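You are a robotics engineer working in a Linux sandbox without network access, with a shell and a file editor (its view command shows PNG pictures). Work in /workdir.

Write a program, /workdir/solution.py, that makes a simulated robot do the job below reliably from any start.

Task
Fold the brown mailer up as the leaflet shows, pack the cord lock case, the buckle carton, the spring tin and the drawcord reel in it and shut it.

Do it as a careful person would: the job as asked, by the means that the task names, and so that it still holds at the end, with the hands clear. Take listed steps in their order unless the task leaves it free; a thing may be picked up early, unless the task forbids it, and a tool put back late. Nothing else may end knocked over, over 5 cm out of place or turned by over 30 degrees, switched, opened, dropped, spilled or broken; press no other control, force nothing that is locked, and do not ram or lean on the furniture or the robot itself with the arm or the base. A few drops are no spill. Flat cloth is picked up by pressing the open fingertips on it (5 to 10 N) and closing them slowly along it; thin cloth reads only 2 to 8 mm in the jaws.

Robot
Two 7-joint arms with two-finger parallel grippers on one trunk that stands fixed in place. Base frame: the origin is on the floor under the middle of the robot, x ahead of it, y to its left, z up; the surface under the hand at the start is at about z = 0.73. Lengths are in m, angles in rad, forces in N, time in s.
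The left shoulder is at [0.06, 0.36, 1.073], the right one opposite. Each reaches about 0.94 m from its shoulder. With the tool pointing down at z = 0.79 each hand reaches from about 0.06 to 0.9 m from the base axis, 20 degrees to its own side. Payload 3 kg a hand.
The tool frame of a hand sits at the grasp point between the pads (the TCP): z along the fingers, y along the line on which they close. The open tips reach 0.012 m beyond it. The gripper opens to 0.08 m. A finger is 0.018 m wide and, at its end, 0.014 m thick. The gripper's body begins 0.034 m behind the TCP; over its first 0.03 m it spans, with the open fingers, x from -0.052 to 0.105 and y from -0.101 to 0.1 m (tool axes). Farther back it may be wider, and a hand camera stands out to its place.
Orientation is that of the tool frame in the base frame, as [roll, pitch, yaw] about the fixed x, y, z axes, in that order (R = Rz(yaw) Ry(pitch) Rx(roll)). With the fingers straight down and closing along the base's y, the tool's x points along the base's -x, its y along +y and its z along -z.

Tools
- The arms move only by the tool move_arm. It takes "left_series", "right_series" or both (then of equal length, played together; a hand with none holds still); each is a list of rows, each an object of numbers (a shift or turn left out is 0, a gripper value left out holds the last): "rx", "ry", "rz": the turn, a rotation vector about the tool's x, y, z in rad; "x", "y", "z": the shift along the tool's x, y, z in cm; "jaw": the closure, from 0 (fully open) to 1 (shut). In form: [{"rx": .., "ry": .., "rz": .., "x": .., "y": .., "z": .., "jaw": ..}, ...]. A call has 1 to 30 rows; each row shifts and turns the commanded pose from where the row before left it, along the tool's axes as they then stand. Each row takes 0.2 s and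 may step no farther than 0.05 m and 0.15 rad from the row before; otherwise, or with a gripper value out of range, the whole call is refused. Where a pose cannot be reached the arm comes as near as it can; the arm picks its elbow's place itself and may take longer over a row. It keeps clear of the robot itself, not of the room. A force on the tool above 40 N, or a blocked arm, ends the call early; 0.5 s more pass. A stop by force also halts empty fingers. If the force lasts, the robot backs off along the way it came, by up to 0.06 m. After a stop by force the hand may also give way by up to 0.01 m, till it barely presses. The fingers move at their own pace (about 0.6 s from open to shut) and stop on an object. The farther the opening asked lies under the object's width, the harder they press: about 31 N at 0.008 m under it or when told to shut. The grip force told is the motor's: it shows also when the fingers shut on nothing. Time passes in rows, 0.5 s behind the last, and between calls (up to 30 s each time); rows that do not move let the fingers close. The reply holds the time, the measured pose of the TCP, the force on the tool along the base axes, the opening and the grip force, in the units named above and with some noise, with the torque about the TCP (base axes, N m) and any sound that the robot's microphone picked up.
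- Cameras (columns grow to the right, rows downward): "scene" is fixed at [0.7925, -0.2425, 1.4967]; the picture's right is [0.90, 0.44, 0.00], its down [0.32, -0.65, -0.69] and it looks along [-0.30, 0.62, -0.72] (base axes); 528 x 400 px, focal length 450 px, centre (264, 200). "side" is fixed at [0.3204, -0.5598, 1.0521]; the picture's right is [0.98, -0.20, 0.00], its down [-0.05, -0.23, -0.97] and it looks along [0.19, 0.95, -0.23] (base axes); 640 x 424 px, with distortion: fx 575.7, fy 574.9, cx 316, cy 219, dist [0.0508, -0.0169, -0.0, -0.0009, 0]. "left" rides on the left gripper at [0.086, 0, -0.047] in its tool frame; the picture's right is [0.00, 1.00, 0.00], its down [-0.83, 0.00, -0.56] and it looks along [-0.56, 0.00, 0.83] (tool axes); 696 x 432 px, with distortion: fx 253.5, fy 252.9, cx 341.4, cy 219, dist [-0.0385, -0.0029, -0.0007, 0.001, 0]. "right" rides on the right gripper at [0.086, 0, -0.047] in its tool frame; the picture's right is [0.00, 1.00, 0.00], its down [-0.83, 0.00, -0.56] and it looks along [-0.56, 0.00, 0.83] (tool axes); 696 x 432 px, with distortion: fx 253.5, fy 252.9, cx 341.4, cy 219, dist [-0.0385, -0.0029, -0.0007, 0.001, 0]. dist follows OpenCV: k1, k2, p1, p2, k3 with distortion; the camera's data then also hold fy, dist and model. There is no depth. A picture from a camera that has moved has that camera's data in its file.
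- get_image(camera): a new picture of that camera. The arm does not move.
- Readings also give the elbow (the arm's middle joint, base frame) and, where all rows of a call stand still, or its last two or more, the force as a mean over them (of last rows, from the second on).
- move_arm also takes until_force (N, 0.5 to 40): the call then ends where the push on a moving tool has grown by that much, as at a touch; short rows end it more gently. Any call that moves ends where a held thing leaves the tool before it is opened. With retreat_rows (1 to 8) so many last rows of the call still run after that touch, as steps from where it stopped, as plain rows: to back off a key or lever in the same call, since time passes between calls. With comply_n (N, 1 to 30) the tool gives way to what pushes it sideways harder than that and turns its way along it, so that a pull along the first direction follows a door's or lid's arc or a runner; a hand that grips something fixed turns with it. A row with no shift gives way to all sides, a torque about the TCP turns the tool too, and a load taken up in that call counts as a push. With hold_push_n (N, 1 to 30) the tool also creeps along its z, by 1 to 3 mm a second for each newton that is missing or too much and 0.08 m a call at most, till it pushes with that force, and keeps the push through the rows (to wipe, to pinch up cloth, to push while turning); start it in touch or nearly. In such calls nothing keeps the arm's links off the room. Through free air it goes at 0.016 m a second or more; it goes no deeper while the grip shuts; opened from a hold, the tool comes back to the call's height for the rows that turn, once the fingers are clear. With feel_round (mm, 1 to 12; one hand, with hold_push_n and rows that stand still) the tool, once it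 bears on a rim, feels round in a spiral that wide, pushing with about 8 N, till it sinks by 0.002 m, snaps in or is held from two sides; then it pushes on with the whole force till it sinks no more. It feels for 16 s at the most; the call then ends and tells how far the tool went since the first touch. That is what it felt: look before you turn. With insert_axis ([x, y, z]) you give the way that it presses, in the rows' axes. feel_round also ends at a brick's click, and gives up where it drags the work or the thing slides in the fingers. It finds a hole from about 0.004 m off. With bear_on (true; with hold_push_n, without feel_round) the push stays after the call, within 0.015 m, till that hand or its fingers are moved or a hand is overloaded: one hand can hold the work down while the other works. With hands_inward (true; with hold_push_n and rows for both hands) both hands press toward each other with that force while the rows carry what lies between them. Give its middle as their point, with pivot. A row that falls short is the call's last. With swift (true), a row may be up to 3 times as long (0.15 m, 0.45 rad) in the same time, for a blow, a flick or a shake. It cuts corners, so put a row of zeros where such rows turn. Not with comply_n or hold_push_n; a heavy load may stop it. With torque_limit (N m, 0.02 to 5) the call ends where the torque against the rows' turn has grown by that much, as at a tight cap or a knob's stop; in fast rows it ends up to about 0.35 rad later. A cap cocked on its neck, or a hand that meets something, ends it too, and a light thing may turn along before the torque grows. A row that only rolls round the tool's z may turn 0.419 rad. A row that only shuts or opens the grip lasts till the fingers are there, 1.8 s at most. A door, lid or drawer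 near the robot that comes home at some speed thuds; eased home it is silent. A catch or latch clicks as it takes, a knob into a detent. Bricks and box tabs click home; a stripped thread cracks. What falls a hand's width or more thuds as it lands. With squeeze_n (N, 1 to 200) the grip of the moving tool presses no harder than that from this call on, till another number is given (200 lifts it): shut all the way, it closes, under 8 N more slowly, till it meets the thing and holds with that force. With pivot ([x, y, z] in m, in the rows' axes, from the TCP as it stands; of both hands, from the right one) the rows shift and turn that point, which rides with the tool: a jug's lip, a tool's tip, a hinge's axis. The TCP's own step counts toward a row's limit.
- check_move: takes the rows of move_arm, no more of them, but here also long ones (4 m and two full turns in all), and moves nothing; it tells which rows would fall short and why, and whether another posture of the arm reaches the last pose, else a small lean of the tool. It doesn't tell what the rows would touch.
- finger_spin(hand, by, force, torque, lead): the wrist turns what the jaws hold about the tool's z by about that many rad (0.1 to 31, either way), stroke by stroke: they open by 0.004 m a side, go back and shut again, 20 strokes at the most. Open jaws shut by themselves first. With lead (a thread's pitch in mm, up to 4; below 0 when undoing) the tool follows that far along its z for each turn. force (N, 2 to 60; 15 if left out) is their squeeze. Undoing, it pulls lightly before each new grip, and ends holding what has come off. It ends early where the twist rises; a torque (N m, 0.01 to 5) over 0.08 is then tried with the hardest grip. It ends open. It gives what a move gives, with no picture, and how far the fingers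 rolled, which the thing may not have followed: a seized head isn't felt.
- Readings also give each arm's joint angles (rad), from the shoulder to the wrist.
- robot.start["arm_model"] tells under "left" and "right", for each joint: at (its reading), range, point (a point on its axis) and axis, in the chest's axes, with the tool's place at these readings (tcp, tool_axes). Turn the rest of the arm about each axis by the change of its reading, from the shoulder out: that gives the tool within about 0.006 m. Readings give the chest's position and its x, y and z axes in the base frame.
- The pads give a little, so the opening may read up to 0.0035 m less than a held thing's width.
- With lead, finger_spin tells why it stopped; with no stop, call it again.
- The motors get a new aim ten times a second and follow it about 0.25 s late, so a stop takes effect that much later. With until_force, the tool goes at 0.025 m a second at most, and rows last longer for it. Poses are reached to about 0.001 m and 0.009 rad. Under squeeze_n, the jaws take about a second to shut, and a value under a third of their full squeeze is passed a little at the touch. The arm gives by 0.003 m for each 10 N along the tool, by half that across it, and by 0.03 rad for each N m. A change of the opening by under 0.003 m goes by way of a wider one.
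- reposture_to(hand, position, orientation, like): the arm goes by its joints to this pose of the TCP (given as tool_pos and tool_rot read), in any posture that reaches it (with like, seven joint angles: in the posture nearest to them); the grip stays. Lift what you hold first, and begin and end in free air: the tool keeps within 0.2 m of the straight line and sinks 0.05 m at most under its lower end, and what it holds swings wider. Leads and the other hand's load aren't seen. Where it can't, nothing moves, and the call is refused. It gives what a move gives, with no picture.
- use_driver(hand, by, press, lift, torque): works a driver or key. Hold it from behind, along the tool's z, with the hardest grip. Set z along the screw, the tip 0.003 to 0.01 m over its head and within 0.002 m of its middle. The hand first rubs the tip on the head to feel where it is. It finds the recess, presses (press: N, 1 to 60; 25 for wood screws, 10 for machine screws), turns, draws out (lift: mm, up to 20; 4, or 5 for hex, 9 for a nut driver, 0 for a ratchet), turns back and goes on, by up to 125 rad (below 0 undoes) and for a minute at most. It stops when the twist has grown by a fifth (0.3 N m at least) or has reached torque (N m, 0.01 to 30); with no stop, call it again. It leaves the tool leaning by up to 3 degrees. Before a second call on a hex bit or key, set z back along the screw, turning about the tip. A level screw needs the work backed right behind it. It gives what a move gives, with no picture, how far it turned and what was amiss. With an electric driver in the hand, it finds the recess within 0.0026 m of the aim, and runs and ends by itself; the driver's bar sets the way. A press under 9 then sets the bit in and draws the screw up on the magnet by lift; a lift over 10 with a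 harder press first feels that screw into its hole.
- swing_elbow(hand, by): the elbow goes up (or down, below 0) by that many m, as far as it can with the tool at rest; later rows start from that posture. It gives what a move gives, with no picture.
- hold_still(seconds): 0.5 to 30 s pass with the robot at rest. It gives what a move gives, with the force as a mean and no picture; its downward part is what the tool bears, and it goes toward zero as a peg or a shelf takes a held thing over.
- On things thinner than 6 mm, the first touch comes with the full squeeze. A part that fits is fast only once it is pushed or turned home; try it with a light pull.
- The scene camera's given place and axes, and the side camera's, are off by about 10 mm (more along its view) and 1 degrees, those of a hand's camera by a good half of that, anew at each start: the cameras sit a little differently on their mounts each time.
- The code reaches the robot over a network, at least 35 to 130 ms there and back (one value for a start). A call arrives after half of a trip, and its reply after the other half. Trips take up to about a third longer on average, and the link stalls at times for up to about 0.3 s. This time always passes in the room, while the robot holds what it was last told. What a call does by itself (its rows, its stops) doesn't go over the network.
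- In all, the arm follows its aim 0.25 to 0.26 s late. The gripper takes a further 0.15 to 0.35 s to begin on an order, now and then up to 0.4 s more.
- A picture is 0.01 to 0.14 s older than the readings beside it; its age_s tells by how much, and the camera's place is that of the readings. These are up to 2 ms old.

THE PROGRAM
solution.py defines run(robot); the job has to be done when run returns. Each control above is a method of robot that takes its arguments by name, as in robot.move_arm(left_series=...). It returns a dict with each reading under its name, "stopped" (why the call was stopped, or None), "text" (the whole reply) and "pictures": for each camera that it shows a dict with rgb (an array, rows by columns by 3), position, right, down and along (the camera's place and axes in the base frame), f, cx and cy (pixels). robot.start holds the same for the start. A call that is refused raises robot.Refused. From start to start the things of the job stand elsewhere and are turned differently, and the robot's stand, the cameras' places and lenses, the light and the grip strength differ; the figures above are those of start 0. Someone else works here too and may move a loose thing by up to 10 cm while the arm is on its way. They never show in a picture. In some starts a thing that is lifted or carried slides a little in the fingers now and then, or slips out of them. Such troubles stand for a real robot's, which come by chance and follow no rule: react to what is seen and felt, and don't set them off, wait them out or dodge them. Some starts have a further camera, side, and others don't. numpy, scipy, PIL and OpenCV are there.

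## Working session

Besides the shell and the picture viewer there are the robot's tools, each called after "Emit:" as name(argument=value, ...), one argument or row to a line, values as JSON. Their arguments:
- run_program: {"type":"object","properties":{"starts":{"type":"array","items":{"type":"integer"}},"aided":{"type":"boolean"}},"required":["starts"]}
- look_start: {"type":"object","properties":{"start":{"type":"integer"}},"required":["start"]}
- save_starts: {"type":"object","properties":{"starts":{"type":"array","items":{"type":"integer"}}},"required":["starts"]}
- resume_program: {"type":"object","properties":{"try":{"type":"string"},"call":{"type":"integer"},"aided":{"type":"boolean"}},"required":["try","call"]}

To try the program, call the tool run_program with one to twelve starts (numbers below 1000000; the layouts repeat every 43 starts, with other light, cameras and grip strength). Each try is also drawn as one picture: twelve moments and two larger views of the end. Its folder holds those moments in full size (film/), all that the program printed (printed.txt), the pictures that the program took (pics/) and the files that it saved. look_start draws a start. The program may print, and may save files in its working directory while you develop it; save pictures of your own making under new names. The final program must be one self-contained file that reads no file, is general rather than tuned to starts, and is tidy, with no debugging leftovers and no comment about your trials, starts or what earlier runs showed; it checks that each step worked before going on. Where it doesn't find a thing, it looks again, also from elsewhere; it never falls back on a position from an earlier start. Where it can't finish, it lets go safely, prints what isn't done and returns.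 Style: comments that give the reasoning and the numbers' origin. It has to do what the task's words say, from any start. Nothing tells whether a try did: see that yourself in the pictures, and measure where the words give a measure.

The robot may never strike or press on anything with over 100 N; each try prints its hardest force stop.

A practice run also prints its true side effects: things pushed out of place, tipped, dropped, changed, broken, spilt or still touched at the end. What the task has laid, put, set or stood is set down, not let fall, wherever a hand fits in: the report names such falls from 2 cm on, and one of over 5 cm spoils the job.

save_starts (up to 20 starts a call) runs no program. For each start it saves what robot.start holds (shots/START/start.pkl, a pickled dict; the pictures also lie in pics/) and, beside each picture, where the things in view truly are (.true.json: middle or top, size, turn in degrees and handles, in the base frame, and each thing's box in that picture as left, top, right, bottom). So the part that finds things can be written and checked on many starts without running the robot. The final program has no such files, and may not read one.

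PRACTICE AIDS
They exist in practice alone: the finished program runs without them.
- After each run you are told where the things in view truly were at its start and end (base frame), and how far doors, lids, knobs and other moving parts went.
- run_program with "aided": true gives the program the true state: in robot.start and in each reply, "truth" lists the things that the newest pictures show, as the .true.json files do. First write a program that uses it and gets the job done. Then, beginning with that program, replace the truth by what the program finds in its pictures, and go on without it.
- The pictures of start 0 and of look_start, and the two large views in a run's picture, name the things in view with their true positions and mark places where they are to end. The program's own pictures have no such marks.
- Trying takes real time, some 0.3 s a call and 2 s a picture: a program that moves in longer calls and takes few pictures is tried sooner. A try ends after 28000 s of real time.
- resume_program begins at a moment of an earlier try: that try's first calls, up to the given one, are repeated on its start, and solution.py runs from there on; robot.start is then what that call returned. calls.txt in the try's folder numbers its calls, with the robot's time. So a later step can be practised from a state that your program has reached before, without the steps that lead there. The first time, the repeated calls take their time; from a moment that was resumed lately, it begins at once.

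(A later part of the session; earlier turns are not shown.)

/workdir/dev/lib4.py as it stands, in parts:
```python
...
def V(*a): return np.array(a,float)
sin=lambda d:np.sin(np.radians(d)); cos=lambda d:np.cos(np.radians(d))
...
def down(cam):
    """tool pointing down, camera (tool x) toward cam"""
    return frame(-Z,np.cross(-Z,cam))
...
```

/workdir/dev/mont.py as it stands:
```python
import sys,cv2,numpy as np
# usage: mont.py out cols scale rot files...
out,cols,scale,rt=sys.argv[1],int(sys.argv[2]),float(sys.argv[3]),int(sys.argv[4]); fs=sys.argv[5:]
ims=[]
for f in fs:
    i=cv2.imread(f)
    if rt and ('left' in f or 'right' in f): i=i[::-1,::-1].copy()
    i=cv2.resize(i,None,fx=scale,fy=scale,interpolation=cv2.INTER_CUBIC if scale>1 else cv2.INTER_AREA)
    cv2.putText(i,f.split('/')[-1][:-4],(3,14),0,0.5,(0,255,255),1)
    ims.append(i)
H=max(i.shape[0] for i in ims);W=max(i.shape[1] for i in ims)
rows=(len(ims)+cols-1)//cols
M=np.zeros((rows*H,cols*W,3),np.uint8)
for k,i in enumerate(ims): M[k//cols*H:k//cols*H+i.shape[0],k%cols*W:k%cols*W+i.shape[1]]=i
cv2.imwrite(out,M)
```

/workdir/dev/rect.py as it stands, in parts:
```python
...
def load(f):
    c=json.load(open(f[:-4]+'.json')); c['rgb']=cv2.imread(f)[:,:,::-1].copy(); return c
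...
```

View /tmp/m.png

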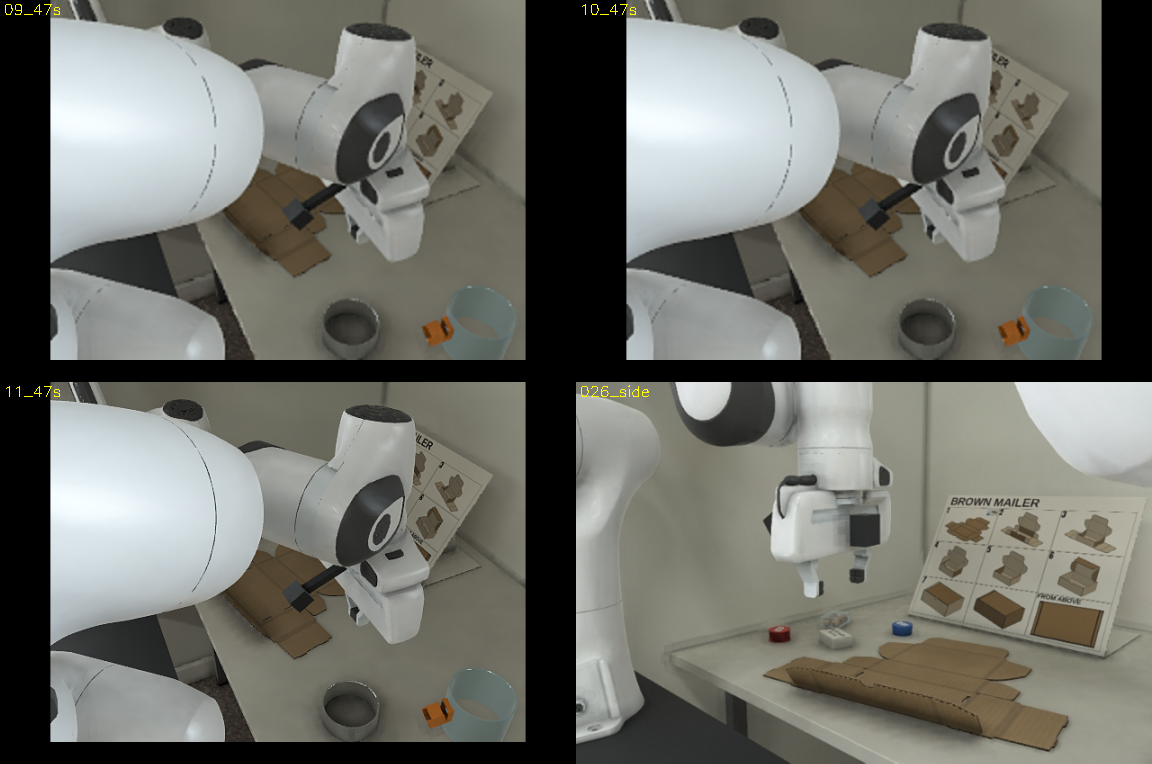

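```bash
cd /workdir; python3 - <<'E'
import json,os,numpy as np
for s in range(43):
    j=json.load(open(f'shots/{s}/pics/000_scene.json'))
    k=f'shots/{s}/pics/000_side.json'
    o=json.load(open(k)) if os.path.exists(k) else None
    print(s,np.round(j['position'],2),np.round(j['along'],2),round(j['f']), '|', None if o is None else (np.round(o['position'],2),np.round(o['along'],2)))
E
python3 dev/mont.py /tmp/m.png 4 0.6 0 $(for s in 1 2 3 4 5 6 7 8 9 11 12 13 14 15 16 17; do echo shots/$s/pics/000_scene.png; done)
```

```text
0 [ 0.79 -0.24  1.5 ] [-0.3   0.62 -0.72] 450 | (array([ 0.32, -0.56,  1.05]), array([ 0.19,  0.95, -0.23]))
1 [ 0.32 -0.45  1.35] [ 0.18  0.78 -0.6 ] 445 | (array([ 0.88, -0.84,  1.11]), array([-0.36,  0.91, -0.21]))
2 [ 0.95 -0.79  1.61] [-0.33  0.7  -0.64] 550 | (array([ 0.24, -1.03,  1.14]), array([ 0.28,  0.93, -0.23]))
3 [ 0.33 -0.42  1.34] [ 0.23  0.79 -0.57] 460 | (array([-0.04, -1.2 ,  1.14]), array([ 0.4 ,  0.9 , -0.17]))
4 [ 0.32 -0.59  1.34] [ 0.24  0.8  -0.55] 467 | (array([ 0.13, -1.41,  1.16]), array([ 0.27,  0.95, -0.18]))
5 [ 0.14 -0.16  1.51] [ 0.38  0.5  -0.78] 432 | (array([ 0.3 , -0.81,  1.29]), array([ 0.12,  0.91, -0.39]))
6 [ 0.82 -0.05  1.6 ] [-0.38  0.35 -0.86] 380 | (array([ 0.12, -0.86,  1.27]), array([ 0.31,  0.89, -0.34]))
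7 [ 0.75 -0.71  1.66] [-0.22  0.71 -0.67] 550 | (array([ 0.32, -0.62,  1.17]), array([ 0.18,  0.91, -0.37]))
8 [ 0.15 -0.84  2.  ] [ 0.27  0.68 -0.68] 550 | (array([ 0.31, -0.54,  1.03]), array([ 0.23,  0.95, -0.21]))
9 [ 0.85 -0.63  1.54] [-0.29  0.76 -0.58] 550 | (array([ 0.39, -0.51,  1.06]), array([ 0.18,  0.94, -0.28]))
10 [ 0.12 -0.72  1.5 ] [ 0.33  0.73 -0.6 ] 550 | (array([-0.14, -0.33,  1.02]), array([ 0.7 ,  0.69, -0.19]))
11 [ 0.27 -0.53  1.38] [ 0.37  0.68 -0.64] 534 | (array([ 0.11, -1.4 ,  1.17]), array([ 0.27,  0.94, -0.19]))
12 [ 0.43 -0.38  1.37] [-0.01  0.78 -0.63] 434 | (array([ 0.24, -1.15,  1.48]), array([ 0.13,  0.91, -0.4 ]))
13 [ 0.12 -0.23  1.52] [ 0.35  0.57 -0.75] 467 | (array([ 0.07, -0.9 ,  1.12]), array([ 0.41,  0.89, -0.21]))
14 [ 0.83 -0.42  1.44] [-0.36  0.61 -0.7 ] 388 | (array([ 0.22, -0.59,  1.23]), array([ 0.36,  0.84, -0.42]))
15 [ 0.89 -0.23  1.48] [-0.32  0.62 -0.72] 421 | (array([ 0.46, -0.52,  1.03]), array([ 0.18,  0.96, -0.22]))
16 [ 0.67 -0.73  1.66] [-0.15  0.71 -0.68] 550 | (array([ 0.12, -0.55,  1.16]), array([ 0.42,  0.81, -0.4 ]))
17 [ 0.96 -0.07  1.53] [-0.41  0.4  -0.82] 376 | (array([ 0.01, -0.76,  1.09]), array([ 0.55,  0.81, -0.21]))
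18 [ 0.28 -0.57  1.39] [ 0.19  0.79 -0.58] 426 | (array([-0.03, -1.36,  1.31]), array([ 0.34,  0.9 , -0.27]))
19 [ 0.12 -1.13  1.73] [ 0.29  0.79 -0.54] 550 | (array([ 0.18, -0.55,  1.16]), array([ 0.44,  0.84, -0.33]))
20 [ 0.36 -0.45  1.36] [ 0.17  0.78 -0.6 ] 512 | (array([ 0.8 , -1.25,  1.35]), array([-0.2 ,  0.93, -0.31]))
21 [ 0.82 -0.32  1.46] [-0.28  0.61 -0.74] 409 | (array([ 0.11, -0.52,  1.17]), array([ 0.42,  0.84, -0.35]))
22 [ 0.3  -0.58  1.34] [ 0.31  0.8  -0.52] 467 | (array([-0.26, -1.25,  1.14]), array([ 0.56,  0.82, -0.16]))
23 [ 0.58 -0.53  1.36] [ 0.02  0.83 -0.55] 435 | (array([ 0.12, -1.69,  1.72]), array([ 0.23,  0.89, -0.39]))
24 [ 0.97 -0.94  1.99] [-0.3   0.63 -0.71] 550 | (array([ 0.33, -0.66,  1.22]), array([ 0.17,  0.89, -0.42]))
25 [ 0.38 -0.53  1.34] [ 0.17  0.81 -0.56] 498 | (array([ 0.81, -0.94,  1.19]), array([-0.2 ,  0.94, -0.29]))
26 [ 0.26 -0.7   1.58] [ 0.26  0.76 -0.59] 550 | (array([-0.04, -1.21,  1.23]), array([ 0.38,  0.9 , -0.23]))
27 [ 0.24 -0.5   1.35] [ 0.28  0.73 -0.63] 550 | (array([-0.06, -1.28,  1.28]), array([ 0.37,  0.89, -0.26]))
28 [ 0.18 -0.21  1.51] [ 0.4   0.53 -0.74] 549 | (array([-0.  , -0.81,  1.09]), array([ 0.54,  0.82, -0.17]))
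29 [ 0.71 -0.4   1.59] [-0.09  0.57 -0.82] 397 | (array([ 0.15, -0.66,  1.12]), array([ 0.48,  0.83, -0.29]))
30 [ 0.82 -0.68  2.1 ] [-0.23  0.57 -0.79] 550 | (array([0.32, 0.21, 1.68]), array([ 0.17,  0.04, -0.99]))
31 [ 0.02 -0.26  1.36] [ 0.55  0.63 -0.54] 507 | (array([ 0.36, -0.89,  1.23]), array([ 0.16,  0.94, -0.3 ]))
32 [ 0.07 -0.16  1.44] [ 0.54  0.46 -0.71] 466 | (array([ 0.36, -0.56,  1.06]), array([ 0.23,  0.93, -0.27]))
33 [ 0.55 -0.37  1.46] [ 0.14  0.72 -0.68] 495 | (array([-0.01, -0.66,  1.36]), array([ 0.57,  0.71, -0.43]))
34 [ 1.02 -0.22  1.43] [-0.4   0.59 -0.7 ] 407 | (array([ 0.45, -0.81,  1.33]), array([ 0.15,  0.91, -0.4 ]))
35 [ 0.05 -0.82  1.49] [ 0.42  0.74 -0.53] 550 | (array([-0.42, -1.61,  1.63]), array([ 0.47,  0.8 , -0.36]))
36 [ 0.31 -0.51  1.32] [ 0.31  0.73 -0.61] 504 | (array([ 0.09, -1.3 ,  1.26]), array([ 0.32,  0.91, -0.26]))
37 [ 0.84 -0.42  1.36] [-0.24  0.76 -0.61] 447 | (array([ 0.33, -0.89,  1.27]), array([ 0.21,  0.92, -0.33]))
38 [ 0.25 -0.41  1.43] [ 0.34  0.62 -0.71] 474 | (array([ 0.32, -0.97,  1.1 ]), array([ 0.21,  0.95, -0.22]))
39 [ 0.05 -0.26  1.87] [ 0.35  0.43 -0.83] 550 | (array([ 0.23, -0.47,  1.15]), array([ 0.32,  0.87, -0.38]))
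40 [ 0.26 -0.55  1.37] [ 0.23  0.73 -0.64] 453 | (array([-0.2 , -1.19,  1.51]), array([ 0.4 ,  0.82, -0.41]))
41 [ 0.84 -0.39  1.37] [-0.41  0.68 -0.61] 418 | (array([ 0.13, -0.51,  1.25]), array([ 0.39,  0.78, -0.49]))
42 [ 0.13 -0.56  1.4 ] [ 0.43  0.64 -0.64] 550 | (array([ 0.92, -1.39,  1.3 ]), array([-0.26,  0.92, -0.28]))
```

View /tmp/m.png

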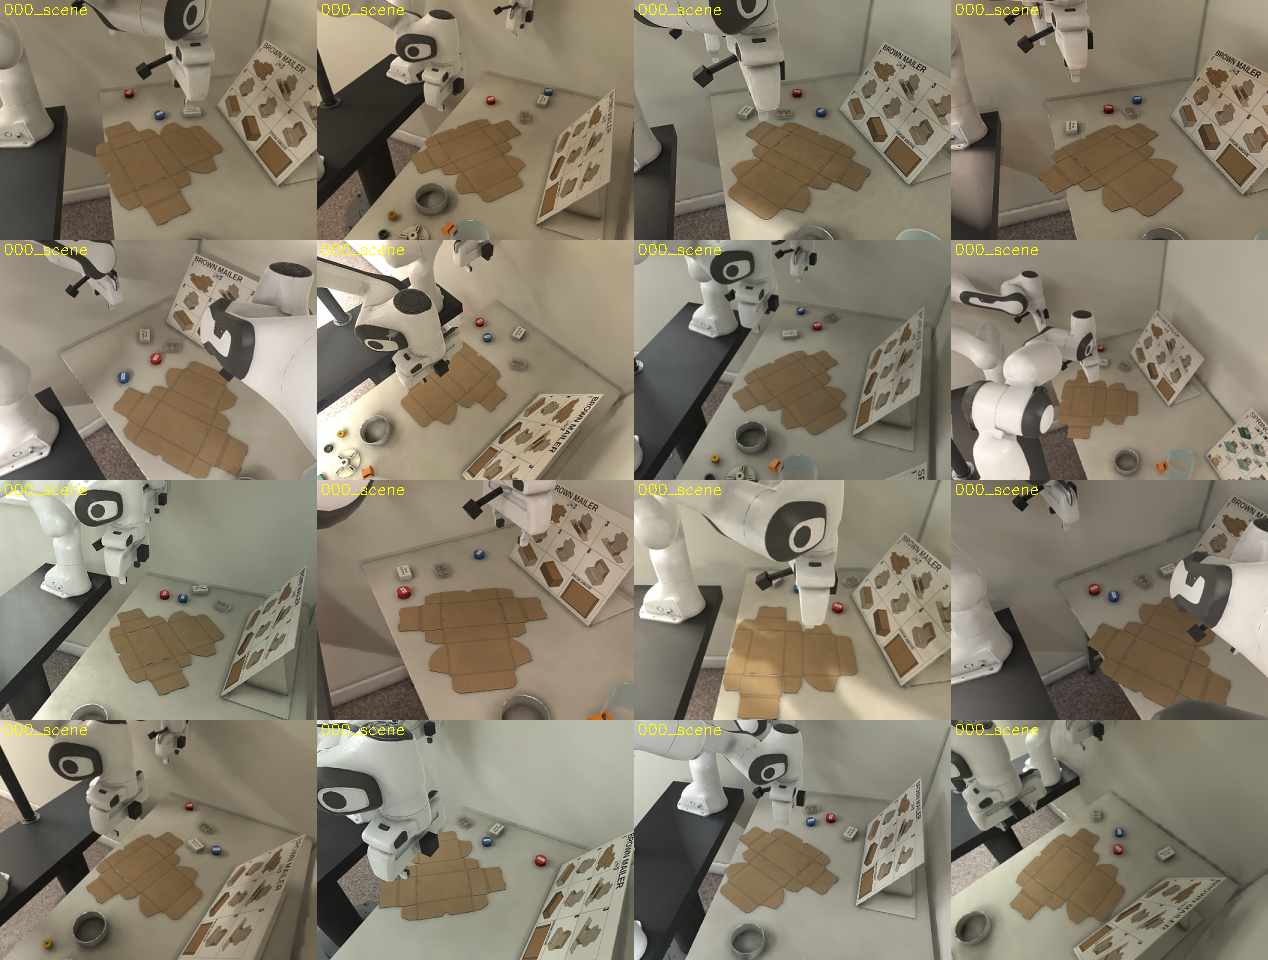

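```bash
cd /workdir; cat dev/rect.py; python3 - <<'E'
import pickle,numpy as np,json
for s in range(0,43,2):
    st=pickle.load(open(f'shots/{s}/start.pkl','rb'))
    print(s,np.round(st['left_tool_pos'],2),np.round(st['right_tool_pos'],2),np.round(st['chest position'],3),np.round(st['left_elbow'],2))
j=json.load(open('shots/0/pics/000_side.json')); print(j)
def ray(j,u,v,z=0.73):
    d=np.array(j['along'])+np.array(j['right'])*(u-j['cx'])/j['f']+np.array(j['down'])*(v-j['cy'])/j['f']; p=np.array(j['position']); return p+d*(z-p[2])/d[2]
print(ray(j,193,240),ray(j,420,228))
j=json.load(open('shots/0/pics/000_scene.json')); print(ray(j,243,124),ray(j,460,188))
j=json.load(open('runs/029_start10/pics/026_side.json')); print(ray(j,(668-576)/.9,(658-382)/.9),ray(j,(1033-576)/.9,(575-382)/.9))
E
```

```text
import json,cv2,numpy as np
def load(f):
    c=json.load(open(f[:-4]+'.json')); c['rgb']=cv2.imread(f)[:,:,::-1].copy(); return c
def project(c,P):
    d=np.asarray(P,float)-np.array(c['position'])
    z=d@np.array(c['along']); x=d@np.array(c['right'])/z; y=d@np.array(c['down'])/z
    if 'dist' in c:
        k1,k2,p1,p2,k3=c['dist']; r2=x*x+y*y; g=1+k1*r2+k2*r2*r2+k3*r2**3
        x,y=x*g+2*p1*x*y+p2*(r2+2*x*x), y*g+p1*(r2+2*y*y)+2*p2*x*y
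    return np.stack([c['f']*x+c['cx'],c.get('fy',c['f'])*y+c['cy']],-1)
def rect(c,centre,yaw,xr,yr,z,ppm):
    a=np.radians(yaw); xs=np.arange(xr[0],xr[1],1/ppm); ys=np.arange(yr[1],yr[0],-1/ppm)
    X,Y=np.meshgrid(xs/1000,ys/1000)
    P=np.stack([centre[0]+X*np.cos(a)-Y*np.sin(a),centre[1]+X*np.sin(a)+Y*np.cos(a),np.full_like(X,z)],-1)
    uv=project(c,P).astype(np.float32)
    im=cv2.remap(c['rgb'][:,:,::-1],uv[...,0],uv[...,1],cv2.INTER_CUBIC)
    return im
def grid(im,xr,yr,ppm,step=20):
    o=im.copy()
    for x in range(int(np.ceil(xr[0]/step))*step,xr[1],step):
        u=int((x-xr[0])*ppm); cv2.line(o,(u,0),(u,o.shape[0]),(255,255,0),1); cv2.putText(im,str(x),(u+2,12),0,0.4,(0,255,255),1)
    for y in range(int(np.ceil(yr[0]/step))*step,yr[1],step):
        v=int((yr[1]-y)*ppm); cv2.line(o,(0,v),(o.shape[1],v),(255,255,0),1); cv2.putText(im,str(y),(2,v-2),0,0.4,(0,255,255),1)
    return cv2.addWeighted(im,0.85,o,0.15,0)
0 [0.39 0.54 1.06] [0.48 0.05 1.  ] [-0.    -0.     1.073] [-0.01  0.32  1.39]
2 [0.55 0.43 1.04] [ 0.48 -0.05  0.99] [-0.    -0.     1.073] [0.1  0.37 1.4 ]
4 [0.37 0.43 1.04] [0.41 0.04 1.07] [0.    0.    1.073] [-0.09  0.39  1.36]
6 [0.32 0.46 1.07] [0.51 0.09 0.99] [0.    0.    1.073] [-0.16  0.4   1.31]
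8 [0.31 0.47 1.03] [0.41 0.05 1.07] [-0.    -0.     1.073] [-0.17  0.45  1.29]
10 [0.28 0.39 1.07] [0.57 0.03 1.05] [ 0.    -0.     1.073] [-0.2   0.36  1.28]
12 [0.38 0.44 1.01] [0.48 0.05 1.  ] [-0.    -0.     1.073] [-0.05  0.33  1.38]
14 [0.39 0.4  1.02] [ 0.48 -0.04  1.02] [0.    0.    1.073] [-0.06  0.34  1.38]
16 [0.4  0.38 0.98] [0.48 0.06 0.99] [-0.    -0.     1.073] [-0.03  0.34  1.39]
18 [0.28 0.4  1.07] [0.48 0.08 1.05] [ 0.    -0.     1.073] [-0.2   0.4   1.26]
20 [0.36 0.43 1.05] [0.48 0.04 0.99] [0.    0.    1.073] [-0.11  0.39  1.35]
22 [0.4  0.41 0.97] [0.48 0.04 0.97] [-0.    -0.     1.073] [-0.01  0.35  1.39]
24 [0.41 0.39 1.01] [0.57 0.01 1.  ] [ 0.    -0.     1.073] [-0.03  0.35  1.38]
26 [0.33 0.43 1.06] [0.48 0.06 0.96] [ 0.    -0.     1.073] [-0.15  0.42  1.31]
28 [0.37 0.42 1.07] [ 0.61 -0.03  0.96] [0.    0.    1.073] [-0.09  0.32  1.36]
30 [0.37 0.45 1.07] [0.48 0.08 0.98] [-0.    -0.     1.073] [-0.09  0.32  1.36]
32 [0.39 0.4  1.07] [ 0.56 -0.01  0.98] [0.    0.    1.073] [-0.08  0.34  1.37]
34 [0.36 0.43 1.06] [0.53 0.08 0.97] [0.    0.    1.073] [-0.09  0.32  1.36]
36 [0.37 0.42 1.02] [0.48 0.03 0.99] [0.    0.    1.073] [-0.08  0.32  1.37]
38 [0.37 0.47 1.07] [0.49 0.01 1.05] [0.    0.    1.073] [-0.07  0.32  1.37]
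40 [0.39 0.4  1.06] [0.6  0.01 1.06] [0.    0.    1.073] [-0.07  0.34  1.38]
42 [0.34 0.44 1.07] [ 0.61 -0.03  0.97] [ 0.    -0.     1.073] [-0.12  0.35  1.34]
{'position': [0.3204, -0.5598, 1.0521], 'right': [0.9804, -0.1968, 0.0], 'down': [-0.0455, -0.2265, -0.973], 'along': [0.1915, 0.9539, -0.231], 'f': 575.7, 'cx': 316.0, 'cy': 219.0, 'fy': 574.9, 'dist': [0.0508, -0.0169, -0.0, -0.0009, 0], 'model': 'radial', 'age_s': 0.048}
[0.29667988 0.6339797  0.73      ] [0.80169367 0.63697576 0.73      ]
[0.28624964 0.66287561 0.73      ] [0.87967715 0.66539447 0.73      ]
[0.21871614 0.48532208 0.73      ] [1.37939257 0.42071478 0.73      ]
```

```bash
cd /workdir/dev; cat > geo.py <<'E'
"""offline: hand surface points, card panels, clearances, pictures"""
import numpy as np,cv2
from scipy.spatial.transform import Rotation as Rot
def rot(a,d): return Rot.from_rotvec(np.array(a,float)*np.radians(d)).as_matrix()
def prism(secs,n=3.0):
    """secs: (z, x0,x1,y0,y1)"""
    P=[]; S=np.array(secs,float); zs=np.linspace(S[0,0],S[-1,0],int(abs(S[0,0]-S[-1,0])/n)+2)
    for k,z in enumerate(zs):
        x0,x1,y0,y1=[np.interp(-z,-S[:,0],S[:,i]) for i in(1,2,3,4)]
        xs=np.linspace(x0,x1,int(abs(x1-x0)/n)+2); ys=np.linspace(y0,y1,int(abs(y1-y0)/n)+2)
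        if k in(0,len(zs)-1): P+=[(x,y,z) for x in xs for y in ys]
        else: P+=[(x,y,z) for x in xs for y in(y0,y1)]+[(x,y,z) for y in ys for x in(x0,x1)]
    return np.array(P)
FING=prism([(12.2,-9,9,0,13.5),(-6,-9.5,9.5,0,15),(-21,-10.5,10.5,8,26),(-34,-10.5,10.5,14,26)],1.5)
BODY=prism([(-34,-18,18,-96,96),(-44,-21,21,-102,102),(-63,-25,25,-102,102),(-90,-31,31,-100,100),(-110,-31,31,-98,98)])
BOX=prism([(-41,-52,-28,-17,17),(-80,-52,-28,-17,17)])
CAM=prism([(13,-13,13,-13,13),(-13,-13,13,-13,13)])@rot([0,1,0],-34).T+[93.3,0,-57.8]
CAM=np.vstack([CAM,np.linspace([30,0,-90],[85,0,-66],15)])
WR=np.array([(48*np.cos(a),48*np.sin(a),z) for a in np.linspace(0,6.28,50) for z in np.arange(-260,-110,5)])
WR=np.vstack([WR,prism([(-112,-30,30,-92,-40),(-150,-30,30,-70,-40)])])
def hand(p,R,w):
    parts=dict(fp=FING+[0,w/2,0],fm=(FING+[0,w/2,0])*[1,-1,1],body=BODY,box=BOX,cam=CAM,wrist=WR)
    return {k:v@R.T+p for k,v in parts.items()}
def panels(A):
    """A: dict of hinge angles -> name: (polygon in the flat frame, R, t)"""
    out={}; I=(np.eye(3),np.zeros(3))
    def add(n,poly,parent,pt,ax):
        R0,t0=out[parent][1:] if parent else I; r=rot(ax,A.get(n,0)); c=np.array([*pt,1.5])
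        out[n]=(np.array(poly,float),R0@r,t0+R0@(c-r@c))
    rect=lambda a,b,c,d:[(a,c),(b,c),(b,d),(a,d)]
    out['base']=(np.array(rect(-93.4,93.4,-55.5,55.5)),*I)
    add('F',rect(-90,90,-113,-55.5),'base',(0,-55.5),(-1,0,0)); add('B',rect(-90,90,55.5,113.5),'base',(0,55.5),(1,0,0))
    add('L',rect(-82,82,113.5,221.1),'B',(0,113.5),(1,0,0)); add('T',[(-78,221.1),(78,221.1),(78,255),(72,267),(60,272),(-60,272),(-72,267),(-78,255)],'L',(0,221.1),(1,0,0))
    for s,k in((1,'r'),(-1,'l')):
        m=lambda P:[(s*x,y) for x,y in P]; ax=(0,-s,0)
        add(k+'O',m(rect(93.4,151.3,-55.5,55.5)),'base',(s*93.4,0),ax); add(k+'P',m(rect(151.3,158.1,-53,53)),k+'O',(s*151.3,0),ax)
        add(k+'I',m([(158.1,-52),(213,-49),(215.5,-38),(215.5,38),(213,49),(158.1,52)]),k+'P',(s*158.1,0),ax)
        for e,par,u in(('fe','F',-1),('be','B',1)): add(k+e,m([(90,u*57.5),(140,u*57.5),(140,u*95),(117,u*111),(90,u*111)]),par,(s*90,0),ax)
        add(k+'W',m([(82,116),(105,128),(120,146),(131,165),(131,196),(110,209),(82,215)]),'L',(s*82,0),ax)
    return out
def pdist(P,panel):
    poly,R,t=panel; L=(P-t)@R; q=L[:,:2]; a=poly; b=np.roll(poly,-1,0); d=b-a
    u=np.clip(((q[:,None]-a)*d).sum(2)/(d*d).sum(1),0,1); e=np.linalg.norm(q[:,None]-a-u[...,None]*d,axis=2).min(1)
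    cr=d[:,0]*(q[:,None,1]-a[:,1])-d[:,1]*(q[:,None,0]-a[:,0]); ins=(cr>=0).all(1)|(cr<=0).all(1)
    h=np.abs(L[:,2]-1.5)-1.5
    return np.where(ins,np.where(h<0,-e,h),np.hypot(e,np.maximum(h,0)))
def near(H,A,lim=8,skip=()):
    o=[]
    for n,pl in panels(A).items():
        c=np.c_[pl[0],np.full(len(pl[0]),1.5)]@pl[1].T+pl[2]; lo,hi=c.min(0)-lim-2,c.max(0)+lim+2
        for k,P in H.items():
            P=P[((P>lo)&(P<hi)).all(1)]
            if len(P):
                d=pdist(P,pl).min()
                if d<lim and (k,n) not in skip: o.append(f'{k}-{n}:{d:.0f}')
    for k,P in H.items():
        if P[:,2].min()<lim: o.append(f'{k}-table:{P[:,2].min():.0f}')
    return ' '.join(o)
def hh(H,G):
    from scipy.spatial import cKDTree
    best=(1e9,)
    for k,P in H.items():
        T=cKDTree(P[::2])
        for j,Q in G.items(): best=min(best,(T.query(Q[::3])[0].min(),k,j))
    return f'hands {best[0]:.0f} {best[1]}/{best[2]}'
def draw(Hs,A,views=((0,-1,0),(1,0,0),(0,0,1)),sc=0.9,size=(420,330)):
    ims=[]
    for v in views:
        v=np.array(v,float); v/=np.linalg.norm(v); up=np.array([0,0,1.]) if abs(v[2])<.9 else np.array([0,1.,0])
        r=np.cross(up,v); r/=np.linalg.norm(r); u=np.cross(v,r); im=np.full((size[1],size[0],3),255,np.uint8)
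        pr=lambda P:np.c_[size[0]/2+(P-[30,30,130])@r*sc,size[1]/2-(P-[30,30,130])@u*sc].astype(int)
        for H,col in zip(Hs,((200,120,60),(60,160,60))):
            for P in H.values():
                q=pr(P); q=q[(q>=0).all(1)&(q[:,0]<size[0])&(q[:,1]<size[1])]; im[q[:,1],q[:,0]]=col
        for poly,R,t in panels(A).values(): cv2.polylines(im,[pr(np.c_[poly,np.full(len(poly),1.5)]@R.T+t)],True,(0,40,200),1,cv2.LINE_AA)
        ims.append(im)
    return np.hstack(ims)
E
cat > paths.py <<'E'
def mirror(s,w):
    """the pose for the left side (s=-1) from that for the right side"""
    S=np.diag([s,1.,1.]); return (S@w[0],S@w[1]@np.diag([1.,s,1.]),*w[2:])
def at_tip(point,R,local,w=None):
    """pose that brings the tool point `local` to `point`"""
    return (np.asarray(point,float)-R@np.asarray(local,float),R,w)
def lean(toward,deg): return rot(np.cross(Z,toward),deg)
def holder(t=90,lift=0,w=None,r=50):
    """left hand on the front wall while the right one works"""
    Q=rot(X,90-t); return V(-50,-55.5,1.5+lift)+Q@Z*r,Q@lean(-X,20)@down(-X),w
def back_ear(e,wall=83,r=41):
    """shut fingers behind the right back ear, which has turned by e"""
    a=min(max(e,0),90); out=V(cos(a),-sin(a),0)
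    R=lean(out,np.interp(e,[0,45,90,140],[30,25,15,10]))@down(out)
    along=V(cos(e),-sin(e),0); n=V(sin(e),cos(e),0)
    tip=np.array([(x,y,z) for x in(-9,9) for y,z in((-13.5,12.2),(13.5,12.2),(-15,-6),(15,-6))])@R.T
    c=V(90,55.5,np.interp(e,[0,60,90],[22,24,32]))+along*r; c+=n*(1.5-((tip-R@V(0,0,12.2))@n).min())
    Q=rot(X,wall-90); c=V(0,55.5,0)+Q@(c-V(0,55.5,0))
    return at_tip(c,R,(0,0,12.2))
def front_ear(e,r=38):
    """inner finger of the open hand before the right front ear"""
    R=down(-Y); along=V(cos(e),sin(e),0); n=V(sin(e),-cos(e),0)
    tip=np.array([(x,y,0) for x in(-7.5,7.5) for y in(-9,9)])
    c=V(90,-55.5,27)+along*r+n*(1.5-(tip@n).min())
    return c+V(47.5,0,12.2),R,80
E
cat > /tmp/t.py <<'E'
import sys; sys.path.insert(0,'/workdir/dev')
exec(open('/workdir/dev/lib4.py').read()); exec(open('/workdir/dev/paths.py').read())
import geo
G=geo.hand(*holder()[:2],3); A=dict(F=90,B=83,L=0)
print('holder',geo.near(G,dict(A,lfe=80,lbe=80)),'|',geo.near(G,A))
ims=[]
for e in(-20,0,15,30,45,60,75,90,105,120,140):
    w=back_ear(e); H=geo.hand(w[0],w[1],0); a=dict(A,rbe=max(e,0),B=np.interp(e,[0,30,90],[83,88,83]))
    print(e,np.round(w[0]),geo.near(H,a),geo.hh(H,G))
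    if e in(0,60,140): ims.append(geo.draw([H,G],a))
for e in(-20,0,15,30,45,60,75,90,105,120,140):
    w=front_ear(e); H=geo.hand(*w); a=dict(A,rbe=80,rfe=max(e,0))
    print(e,np.round(w[0]),geo.near(H,a),geo.hh(H,G))
cv2.imwrite('/tmp/m.png',np.vstack(ims))
E
python3 /tmp/t.py
```

```text
holder fp-F:0 fm-F:-22 | fp-F:0 fm-F:-22
-20 [127.  92.  28.] fp-rbe:4 box-rW:3 hands 152 box/body
0 [137.  75.  30.] fp-rbe:-13 box-rW:-7 hands 159 box/body
15 [139.  62.  32.] fp-rbe:-6 box-rW:-8 hands 133 body/box
30 [138.  49.  34.] body-rfe:3 fp-rbe:-1 box-rW:-9 hands 106 body/box
45 [134.  38.  36.] body-F:2 body-rfe:4 fp-rbe:-2 box-rW:-7 hands 80 body/box
60 [127.  27.  38.] fp-rbe:-3 box-rW:-2 hands 56 body/box
75 [118.  20.  44.] fp-rbe:-2 box-rW:4 hands 49 body/box
90 [106.  16.  49.] fp-rbe:0 hands 36 body/box
105 [96. 13. 49.] fp-rbe:0 hands 27 body/box
120 [85. 13. 49.] fp-rbe:0 hands 17 body/box
140 [69. 18. 49.] box-L:3 fp-rbe:0 box-rW:3 hands 12 body/box
-20 [169. -80.  39.]  hands 82 body/box
0 [176. -66.  39.] fp-rfe:-18 hands 89 body/box
15 [177. -57.  39.] fp-rfe:-13 hands 91 body/box
30 [177. -48.  39.] fp-rfe:-9 hands 92 body/box
45 [174. -38.  39.] fp-rfe:-5 hands 91 body/box
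60 [167. -29.  39.] fp-rfe:-2 hands 88 body/box
75 [158. -22.  39.] fp-rfe:-5 hands 83 body/box
90 [146. -18.  39.] fp-rfe:-8 hands 74 body/box
105 [138. -16.  39.] fp-rfe:-8 hands 66 body/box
120 [129. -16.  39.] fp-rfe:-7 hands 58 body/box
140 [117. -21.  39.] fp-rfe:-8 hands 46 body/box
```

View /tmp/m.png

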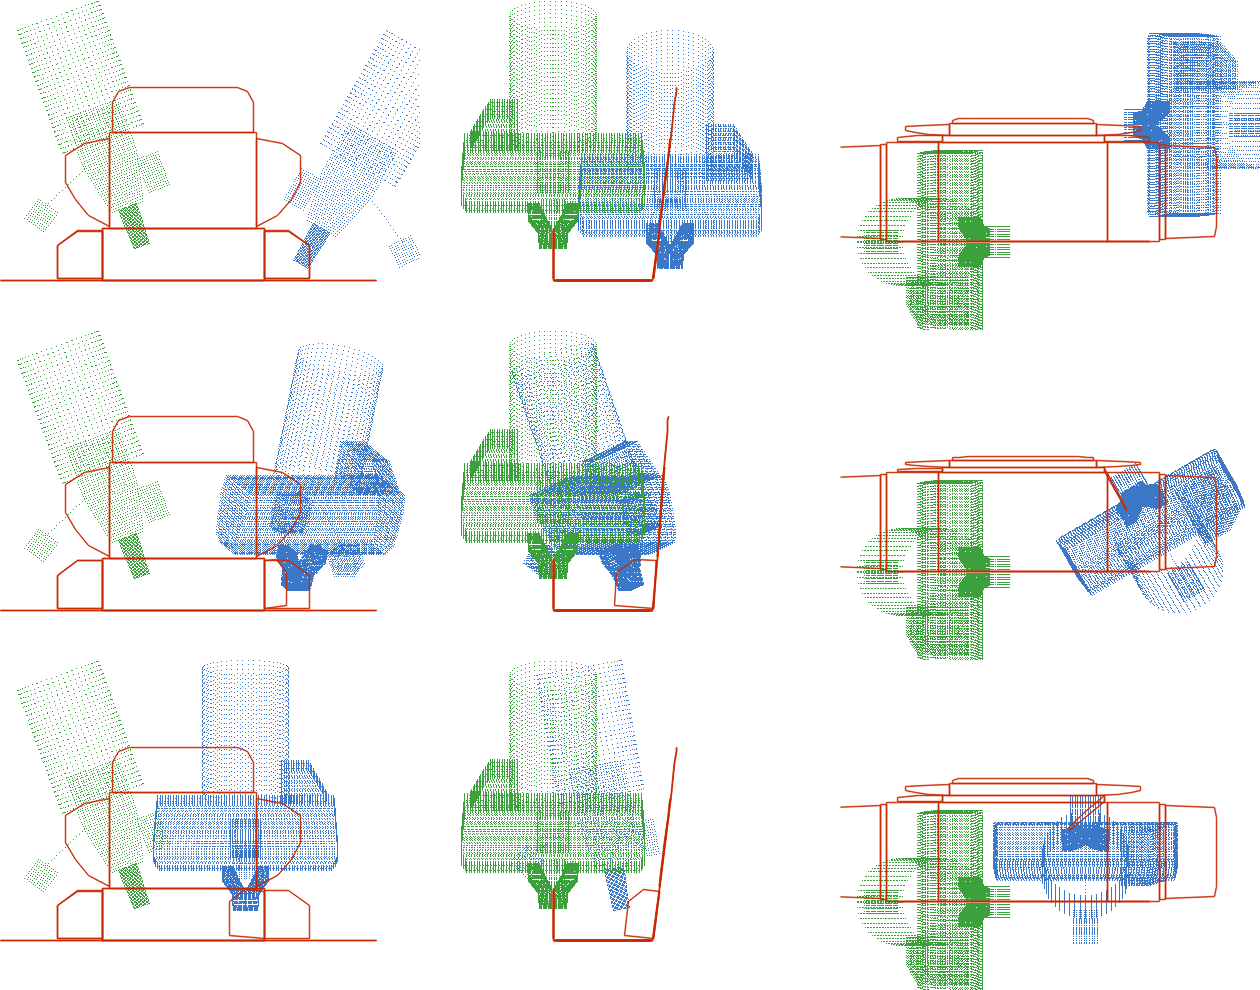

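```bash
cd /workdir/dev; cat > paths.py <<'E'
def mirror(s,w):
    """the pose for the left side (s=-1) from that for the right side"""
    S=np.diag([s,1.,1.]); return (S@w[0],S@w[1]@np.diag([1.,s,1.]),*w[2:])
def at_tip(point,R,local,w=None):
    """pose that brings the tool point `local` to `point`"""
    return (np.asarray(point,float)-R@np.asarray(local,float),R,w)
def lean(toward,deg): return rot(np.cross(Z,toward),deg)
def holder(t=90,lift=0,w=None,r=50,x=-52):
    """left hand on the front wall while the right one works"""
    Q=rot(X,90-t); return V(x,-55.5,1.5+lift)+Q@Z*r,Q@lean(-X,20)@down(-X),w
def back_ear1(e):
    """pad of the rear finger behind the right back ear"""
    a=0.6*max(e,0); out=V(cos(a),-sin(a),0); R=lean(out,22)@down(out)
    c=V(90,59,32)+V(cos(e),-sin(e),0)*35+V(sin(e),cos(e),0)*1.5
    return at_tip(c,R,(-9,-40,12.2),80)
def back_ear2(e,r=38):
    """back of the inner finger on the right back ear"""
    R=lean(-Y,15)@down(-Y); n=V(sin(e),cos(e),0)
    tip=np.array([(x,y,0) for x in(-7.5,7.5) for y in(-9,9)])
    c=V(90,59,30)+V(cos(e),-sin(e),0)*r+n*(1.5-(tip@n).min())
    return at_tip(c,R,(0,47.5,12.2),80)
def front_ear(e,r=36):
    """inner finger of the open hand before the right front ear"""
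    R=down(-Y); n=V(sin(e),-cos(e),0)
    tip=np.array([(x,y,0) for x in(-7.5,7.5) for y in(-9,9)])
    c=V(90,-55.5,30)+V(cos(e),sin(e),0)*r+n*(1.5-(tip@n).min())
    return at_tip(c,R,(0,47.5,12.2),80)
def flap_ramp(a,h,lam,y=-28):
    """side face of the shut fingers under the flap's tip, h up from their end; flap raised by a"""
    R=lean(X,lam)@down(X); e=V(93.4+122*cos(a)+1.5*sin(a),y,1.5+122*sin(a)-1.5*cos(a))
    return at_tip(e,R,(-9,0,12.2-h),0)
def flap_peg(x,z,lam,yaw,y,w=0):
    """innermost corner of the fingertips at x, z"""
    R=lean(X,lam)@down(V(cos(yaw),-sin(yaw),0))
    tip=np.array([(a,b*(13.5+w/2),12.2) for a in(-9,9) for b in(-1,1)])@R.T; k=tip[np.argmin(tip[:,0])]
    return V(x-k[0],y,z-k[2]),R,w
def roll_pose(pad,z,w,y=-12):
    """pad of the inner finger at x=pad, tips at z"""
    return V(pad+w/2,y,z+12.2),lean(-Y,8)@down(-Y),w
E
cat > /tmp/t.py <<'E'
import sys; sys.path.insert(0,'/workdir/dev')
exec(open('/workdir/dev/lib4.py').read()); exec(open('/workdir/dev/paths.py').read())
import geo
G=geo.hand(*holder()[:2],3); A=dict(F=90,B=83,L=3)
ims=[]
def ck(t,w,a,d=False):
    H=geo.hand(*w); print(t,np.round(w[0]),geo.near(H,a),geo.hh(H,G))
    if d: ims.append(geo.draw([H,G],a))
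for e in(-25,0,15,30,45,60,75): ck(f'be1 {e}',back_ear1(e),dict(A,rbe=max(e,0),B=np.interp(e,[0,30,90],[83,88,83])),e==75)
for e in(15,30,45,60,90,120,140,150): ck(f'be2 {e}',back_ear2(e),dict(A,rbe=max(e,33)))
for e in(-20,0,45,90,120,140,150): ck(f'fe {e}',front_ear(e),dict(A,rbe=80,rfe=max(e,0)))
A.update(rbe=80,rfe=80)
for a,h,l in((9,12,20),(20,18,25),(40,20,35),(60,22,35)): ck(f'ramp {a}',flap_ramp(a,h,l),dict(A,rO=a)); w=flap_ramp(a,h,l); print('   foot',w[0]+w[1]@V(-9,0,12.2))
for x,z,l,yw,y,a in((144,88,35,0,-28,60),(135,91,35,30,-25,65),(128,93,35,60,-20,70),(120,94,32,90,-12,75),(95,96,20,90,-12,90)): ck(f'peg {x}',flap_peg(x,z,l,yw,y),dict(A,rO=a),x==128)
A.update(rO=90,rbe=90,rfe=90,B=87)
for pad,z,w,P,I in((90,98,50,25,0),(72,88,50,55,0),(55,75,50,80,0),(50,62,55,90,0),(48,50,52,90,15),(47,35,50,90,33),(57,24,40,90,50),(72,20,25,90,70),(85,20,10,90,90)): ck(f'roll {pad} {z}',roll_pose(pad,z,w),dict(A,rP=P,rI=I),z==35)
cv2.imwrite('/tmp/m.png',np.vstack(ims))
E
python3 /tmp/t.py
```

```text
be1 -25 [134.  35.  40.] body-rW:4 hands 132 box/box
be1 0 [138.  20.  40.] fm-rbe:-15 body-rW:8 hands 130 box/box
be1 15 [131.  10.  40.] fp-rfe:3 fm-rbe:1 hands 119 box/box
be1 30 [121.   1.  40.] fp-F:8 fp-rfe:-17 fm-rbe:2 hands 107 box/box
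be1 45 [109.  -6.  40.] fp-F:-9 fp-rfe:-10 body-rfe:8 fm-rbe:1 hands 83 body/box
be1 60 [ 96. -11.  40.] fp-F:-26 body-rfe:8 fm-rbe:1 hands 56 body/box
be1 75 [ 81. -12.  40.] fp-F:-28 body-F:6 fm-rbe:0 hands 29 body/box
be2 15 [177.  58.  42.] body-L:-7 fp-rbe:-3 fp-rW:4 body-rW:-24 hands 110 body/box
be2 30 [177.  48.  42.] body-L:6 fp-rbe:-12 body-rW:6 hands 106 body/box
be2 45 [174.  38.  42.] fp-rbe:-10 hands 101 body/box
be2 60 [167.  29.  42.] fp-rbe:-7 hands 93 body/box
be2 90 [146.  18.  42.] fp-rbe:-3 hands 73 body/box
be2 120 [129.  17.  42.] fp-rbe:1 box-rW:7 hands 57 body/box
be2 140 [117.  21.  42.] fp-rbe:1 box-rW:3 hands 45 body/box
be2 150 [111.  26.  42.] fp-rbe:1 box-rW:-18 hands 41 body/box
fe -20 [167. -80.  42.]  hands 82 body/box
fe 0 [174. -66.  42.] fp-rfe:-20 hands 89 body/box
fe 45 [172. -39.  42.] fp-rfe:-4 hands 91 body/box
fe 90 [146. -20.  42.] fp-rfe:-7 hands 76 body/box
fe 120 [130. -18.  42.] fp-rfe:-6 hands 62 body/box
fe 140 [118. -22.  42.] fp-rfe:-6 hands 51 body/box
fe 150 [113. -26.  42.] fp-rfe:-6 hands 45 body/box
ramp 9 [223. -28.  16.] fp-rI:-0 fm-rI:-0 fp-table:2 fm-table:2 hands 208 box/box
   foot [210.  -28.    7.8]
ramp 20 [214. -28.  33.] fp-rI:-1 fm-rI:-1 hands 202 box/box
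   foot [200.9 -28.   25.5]
ramp 40 [191. -28.  67.] fp-rI:-1 fm-rI:-1 hands 190 box/box
   foot [176.4 -28.   62.4]
ramp 60 [157. -28.  93.] fp-rI:-22 fm-rI:-22 hands 161 fp/box
   foot [143.1 -28.   88.4]
peg 144 [158. -28.  93.] fp-rI:-22 fm-rI:-22 hands 162 fp/box
peg 135 [154. -25.  93.] fp-rI:-20 fm-rI:5 hands 150 body/box
peg 128 [148. -20.  94.] fp-rI:-24 hands 127 body/box
peg 120 [138. -12.  97.] fp-rI:0 hands 112 body/box
peg 95 [112. -12. 103.] fp-rI:0 hands 71 body/box
roll 90 98 [115. -12. 110.] fp-rI:-23 hands 48 body/box
roll 72 88 [ 97. -12. 100.] fp-rI:1 hands 28 body/box
roll 55 75 [ 80. -12.  87.] fp-rI:4 hands 9 body/box
roll 50 62 [ 78. -12.  74.] fp-rI:-21 hands 5 body/box
roll 48 50 [ 74. -12.  62.] fm-rO:5 fm-rP:7 fp-rI:-18 hands 14 body/box
roll 47 35 [ 72. -12.  47.] fm-rO:2 fm-rP:5 fp-rI:-11 fm-rfe:5 hands 9 body/box
roll 57 24 [ 77. -12.  36.] fm-rO:2 body-rO:8 body-rP:6 fp-rI:-13 body-rI:7 fm-rfe:5 hands 8 body/box
roll 72 20 [ 84. -12.  32.] fm-rO:2 body-rO:4 body-rP:2 fp-rI:-19 body-rI:4 fm-rfe:5 body-rfe:6 hands 14 body/box
roll 85 20 [ 90. -12.  32.] fp-rO:7 fm-rO:0 body-rO:4 body-rP:2 fp-rI:0 fm-rI:7 body-rI:4 fp-rfe:4 fm-rfe:3 body-rfe:6 hands 19 body/box
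```

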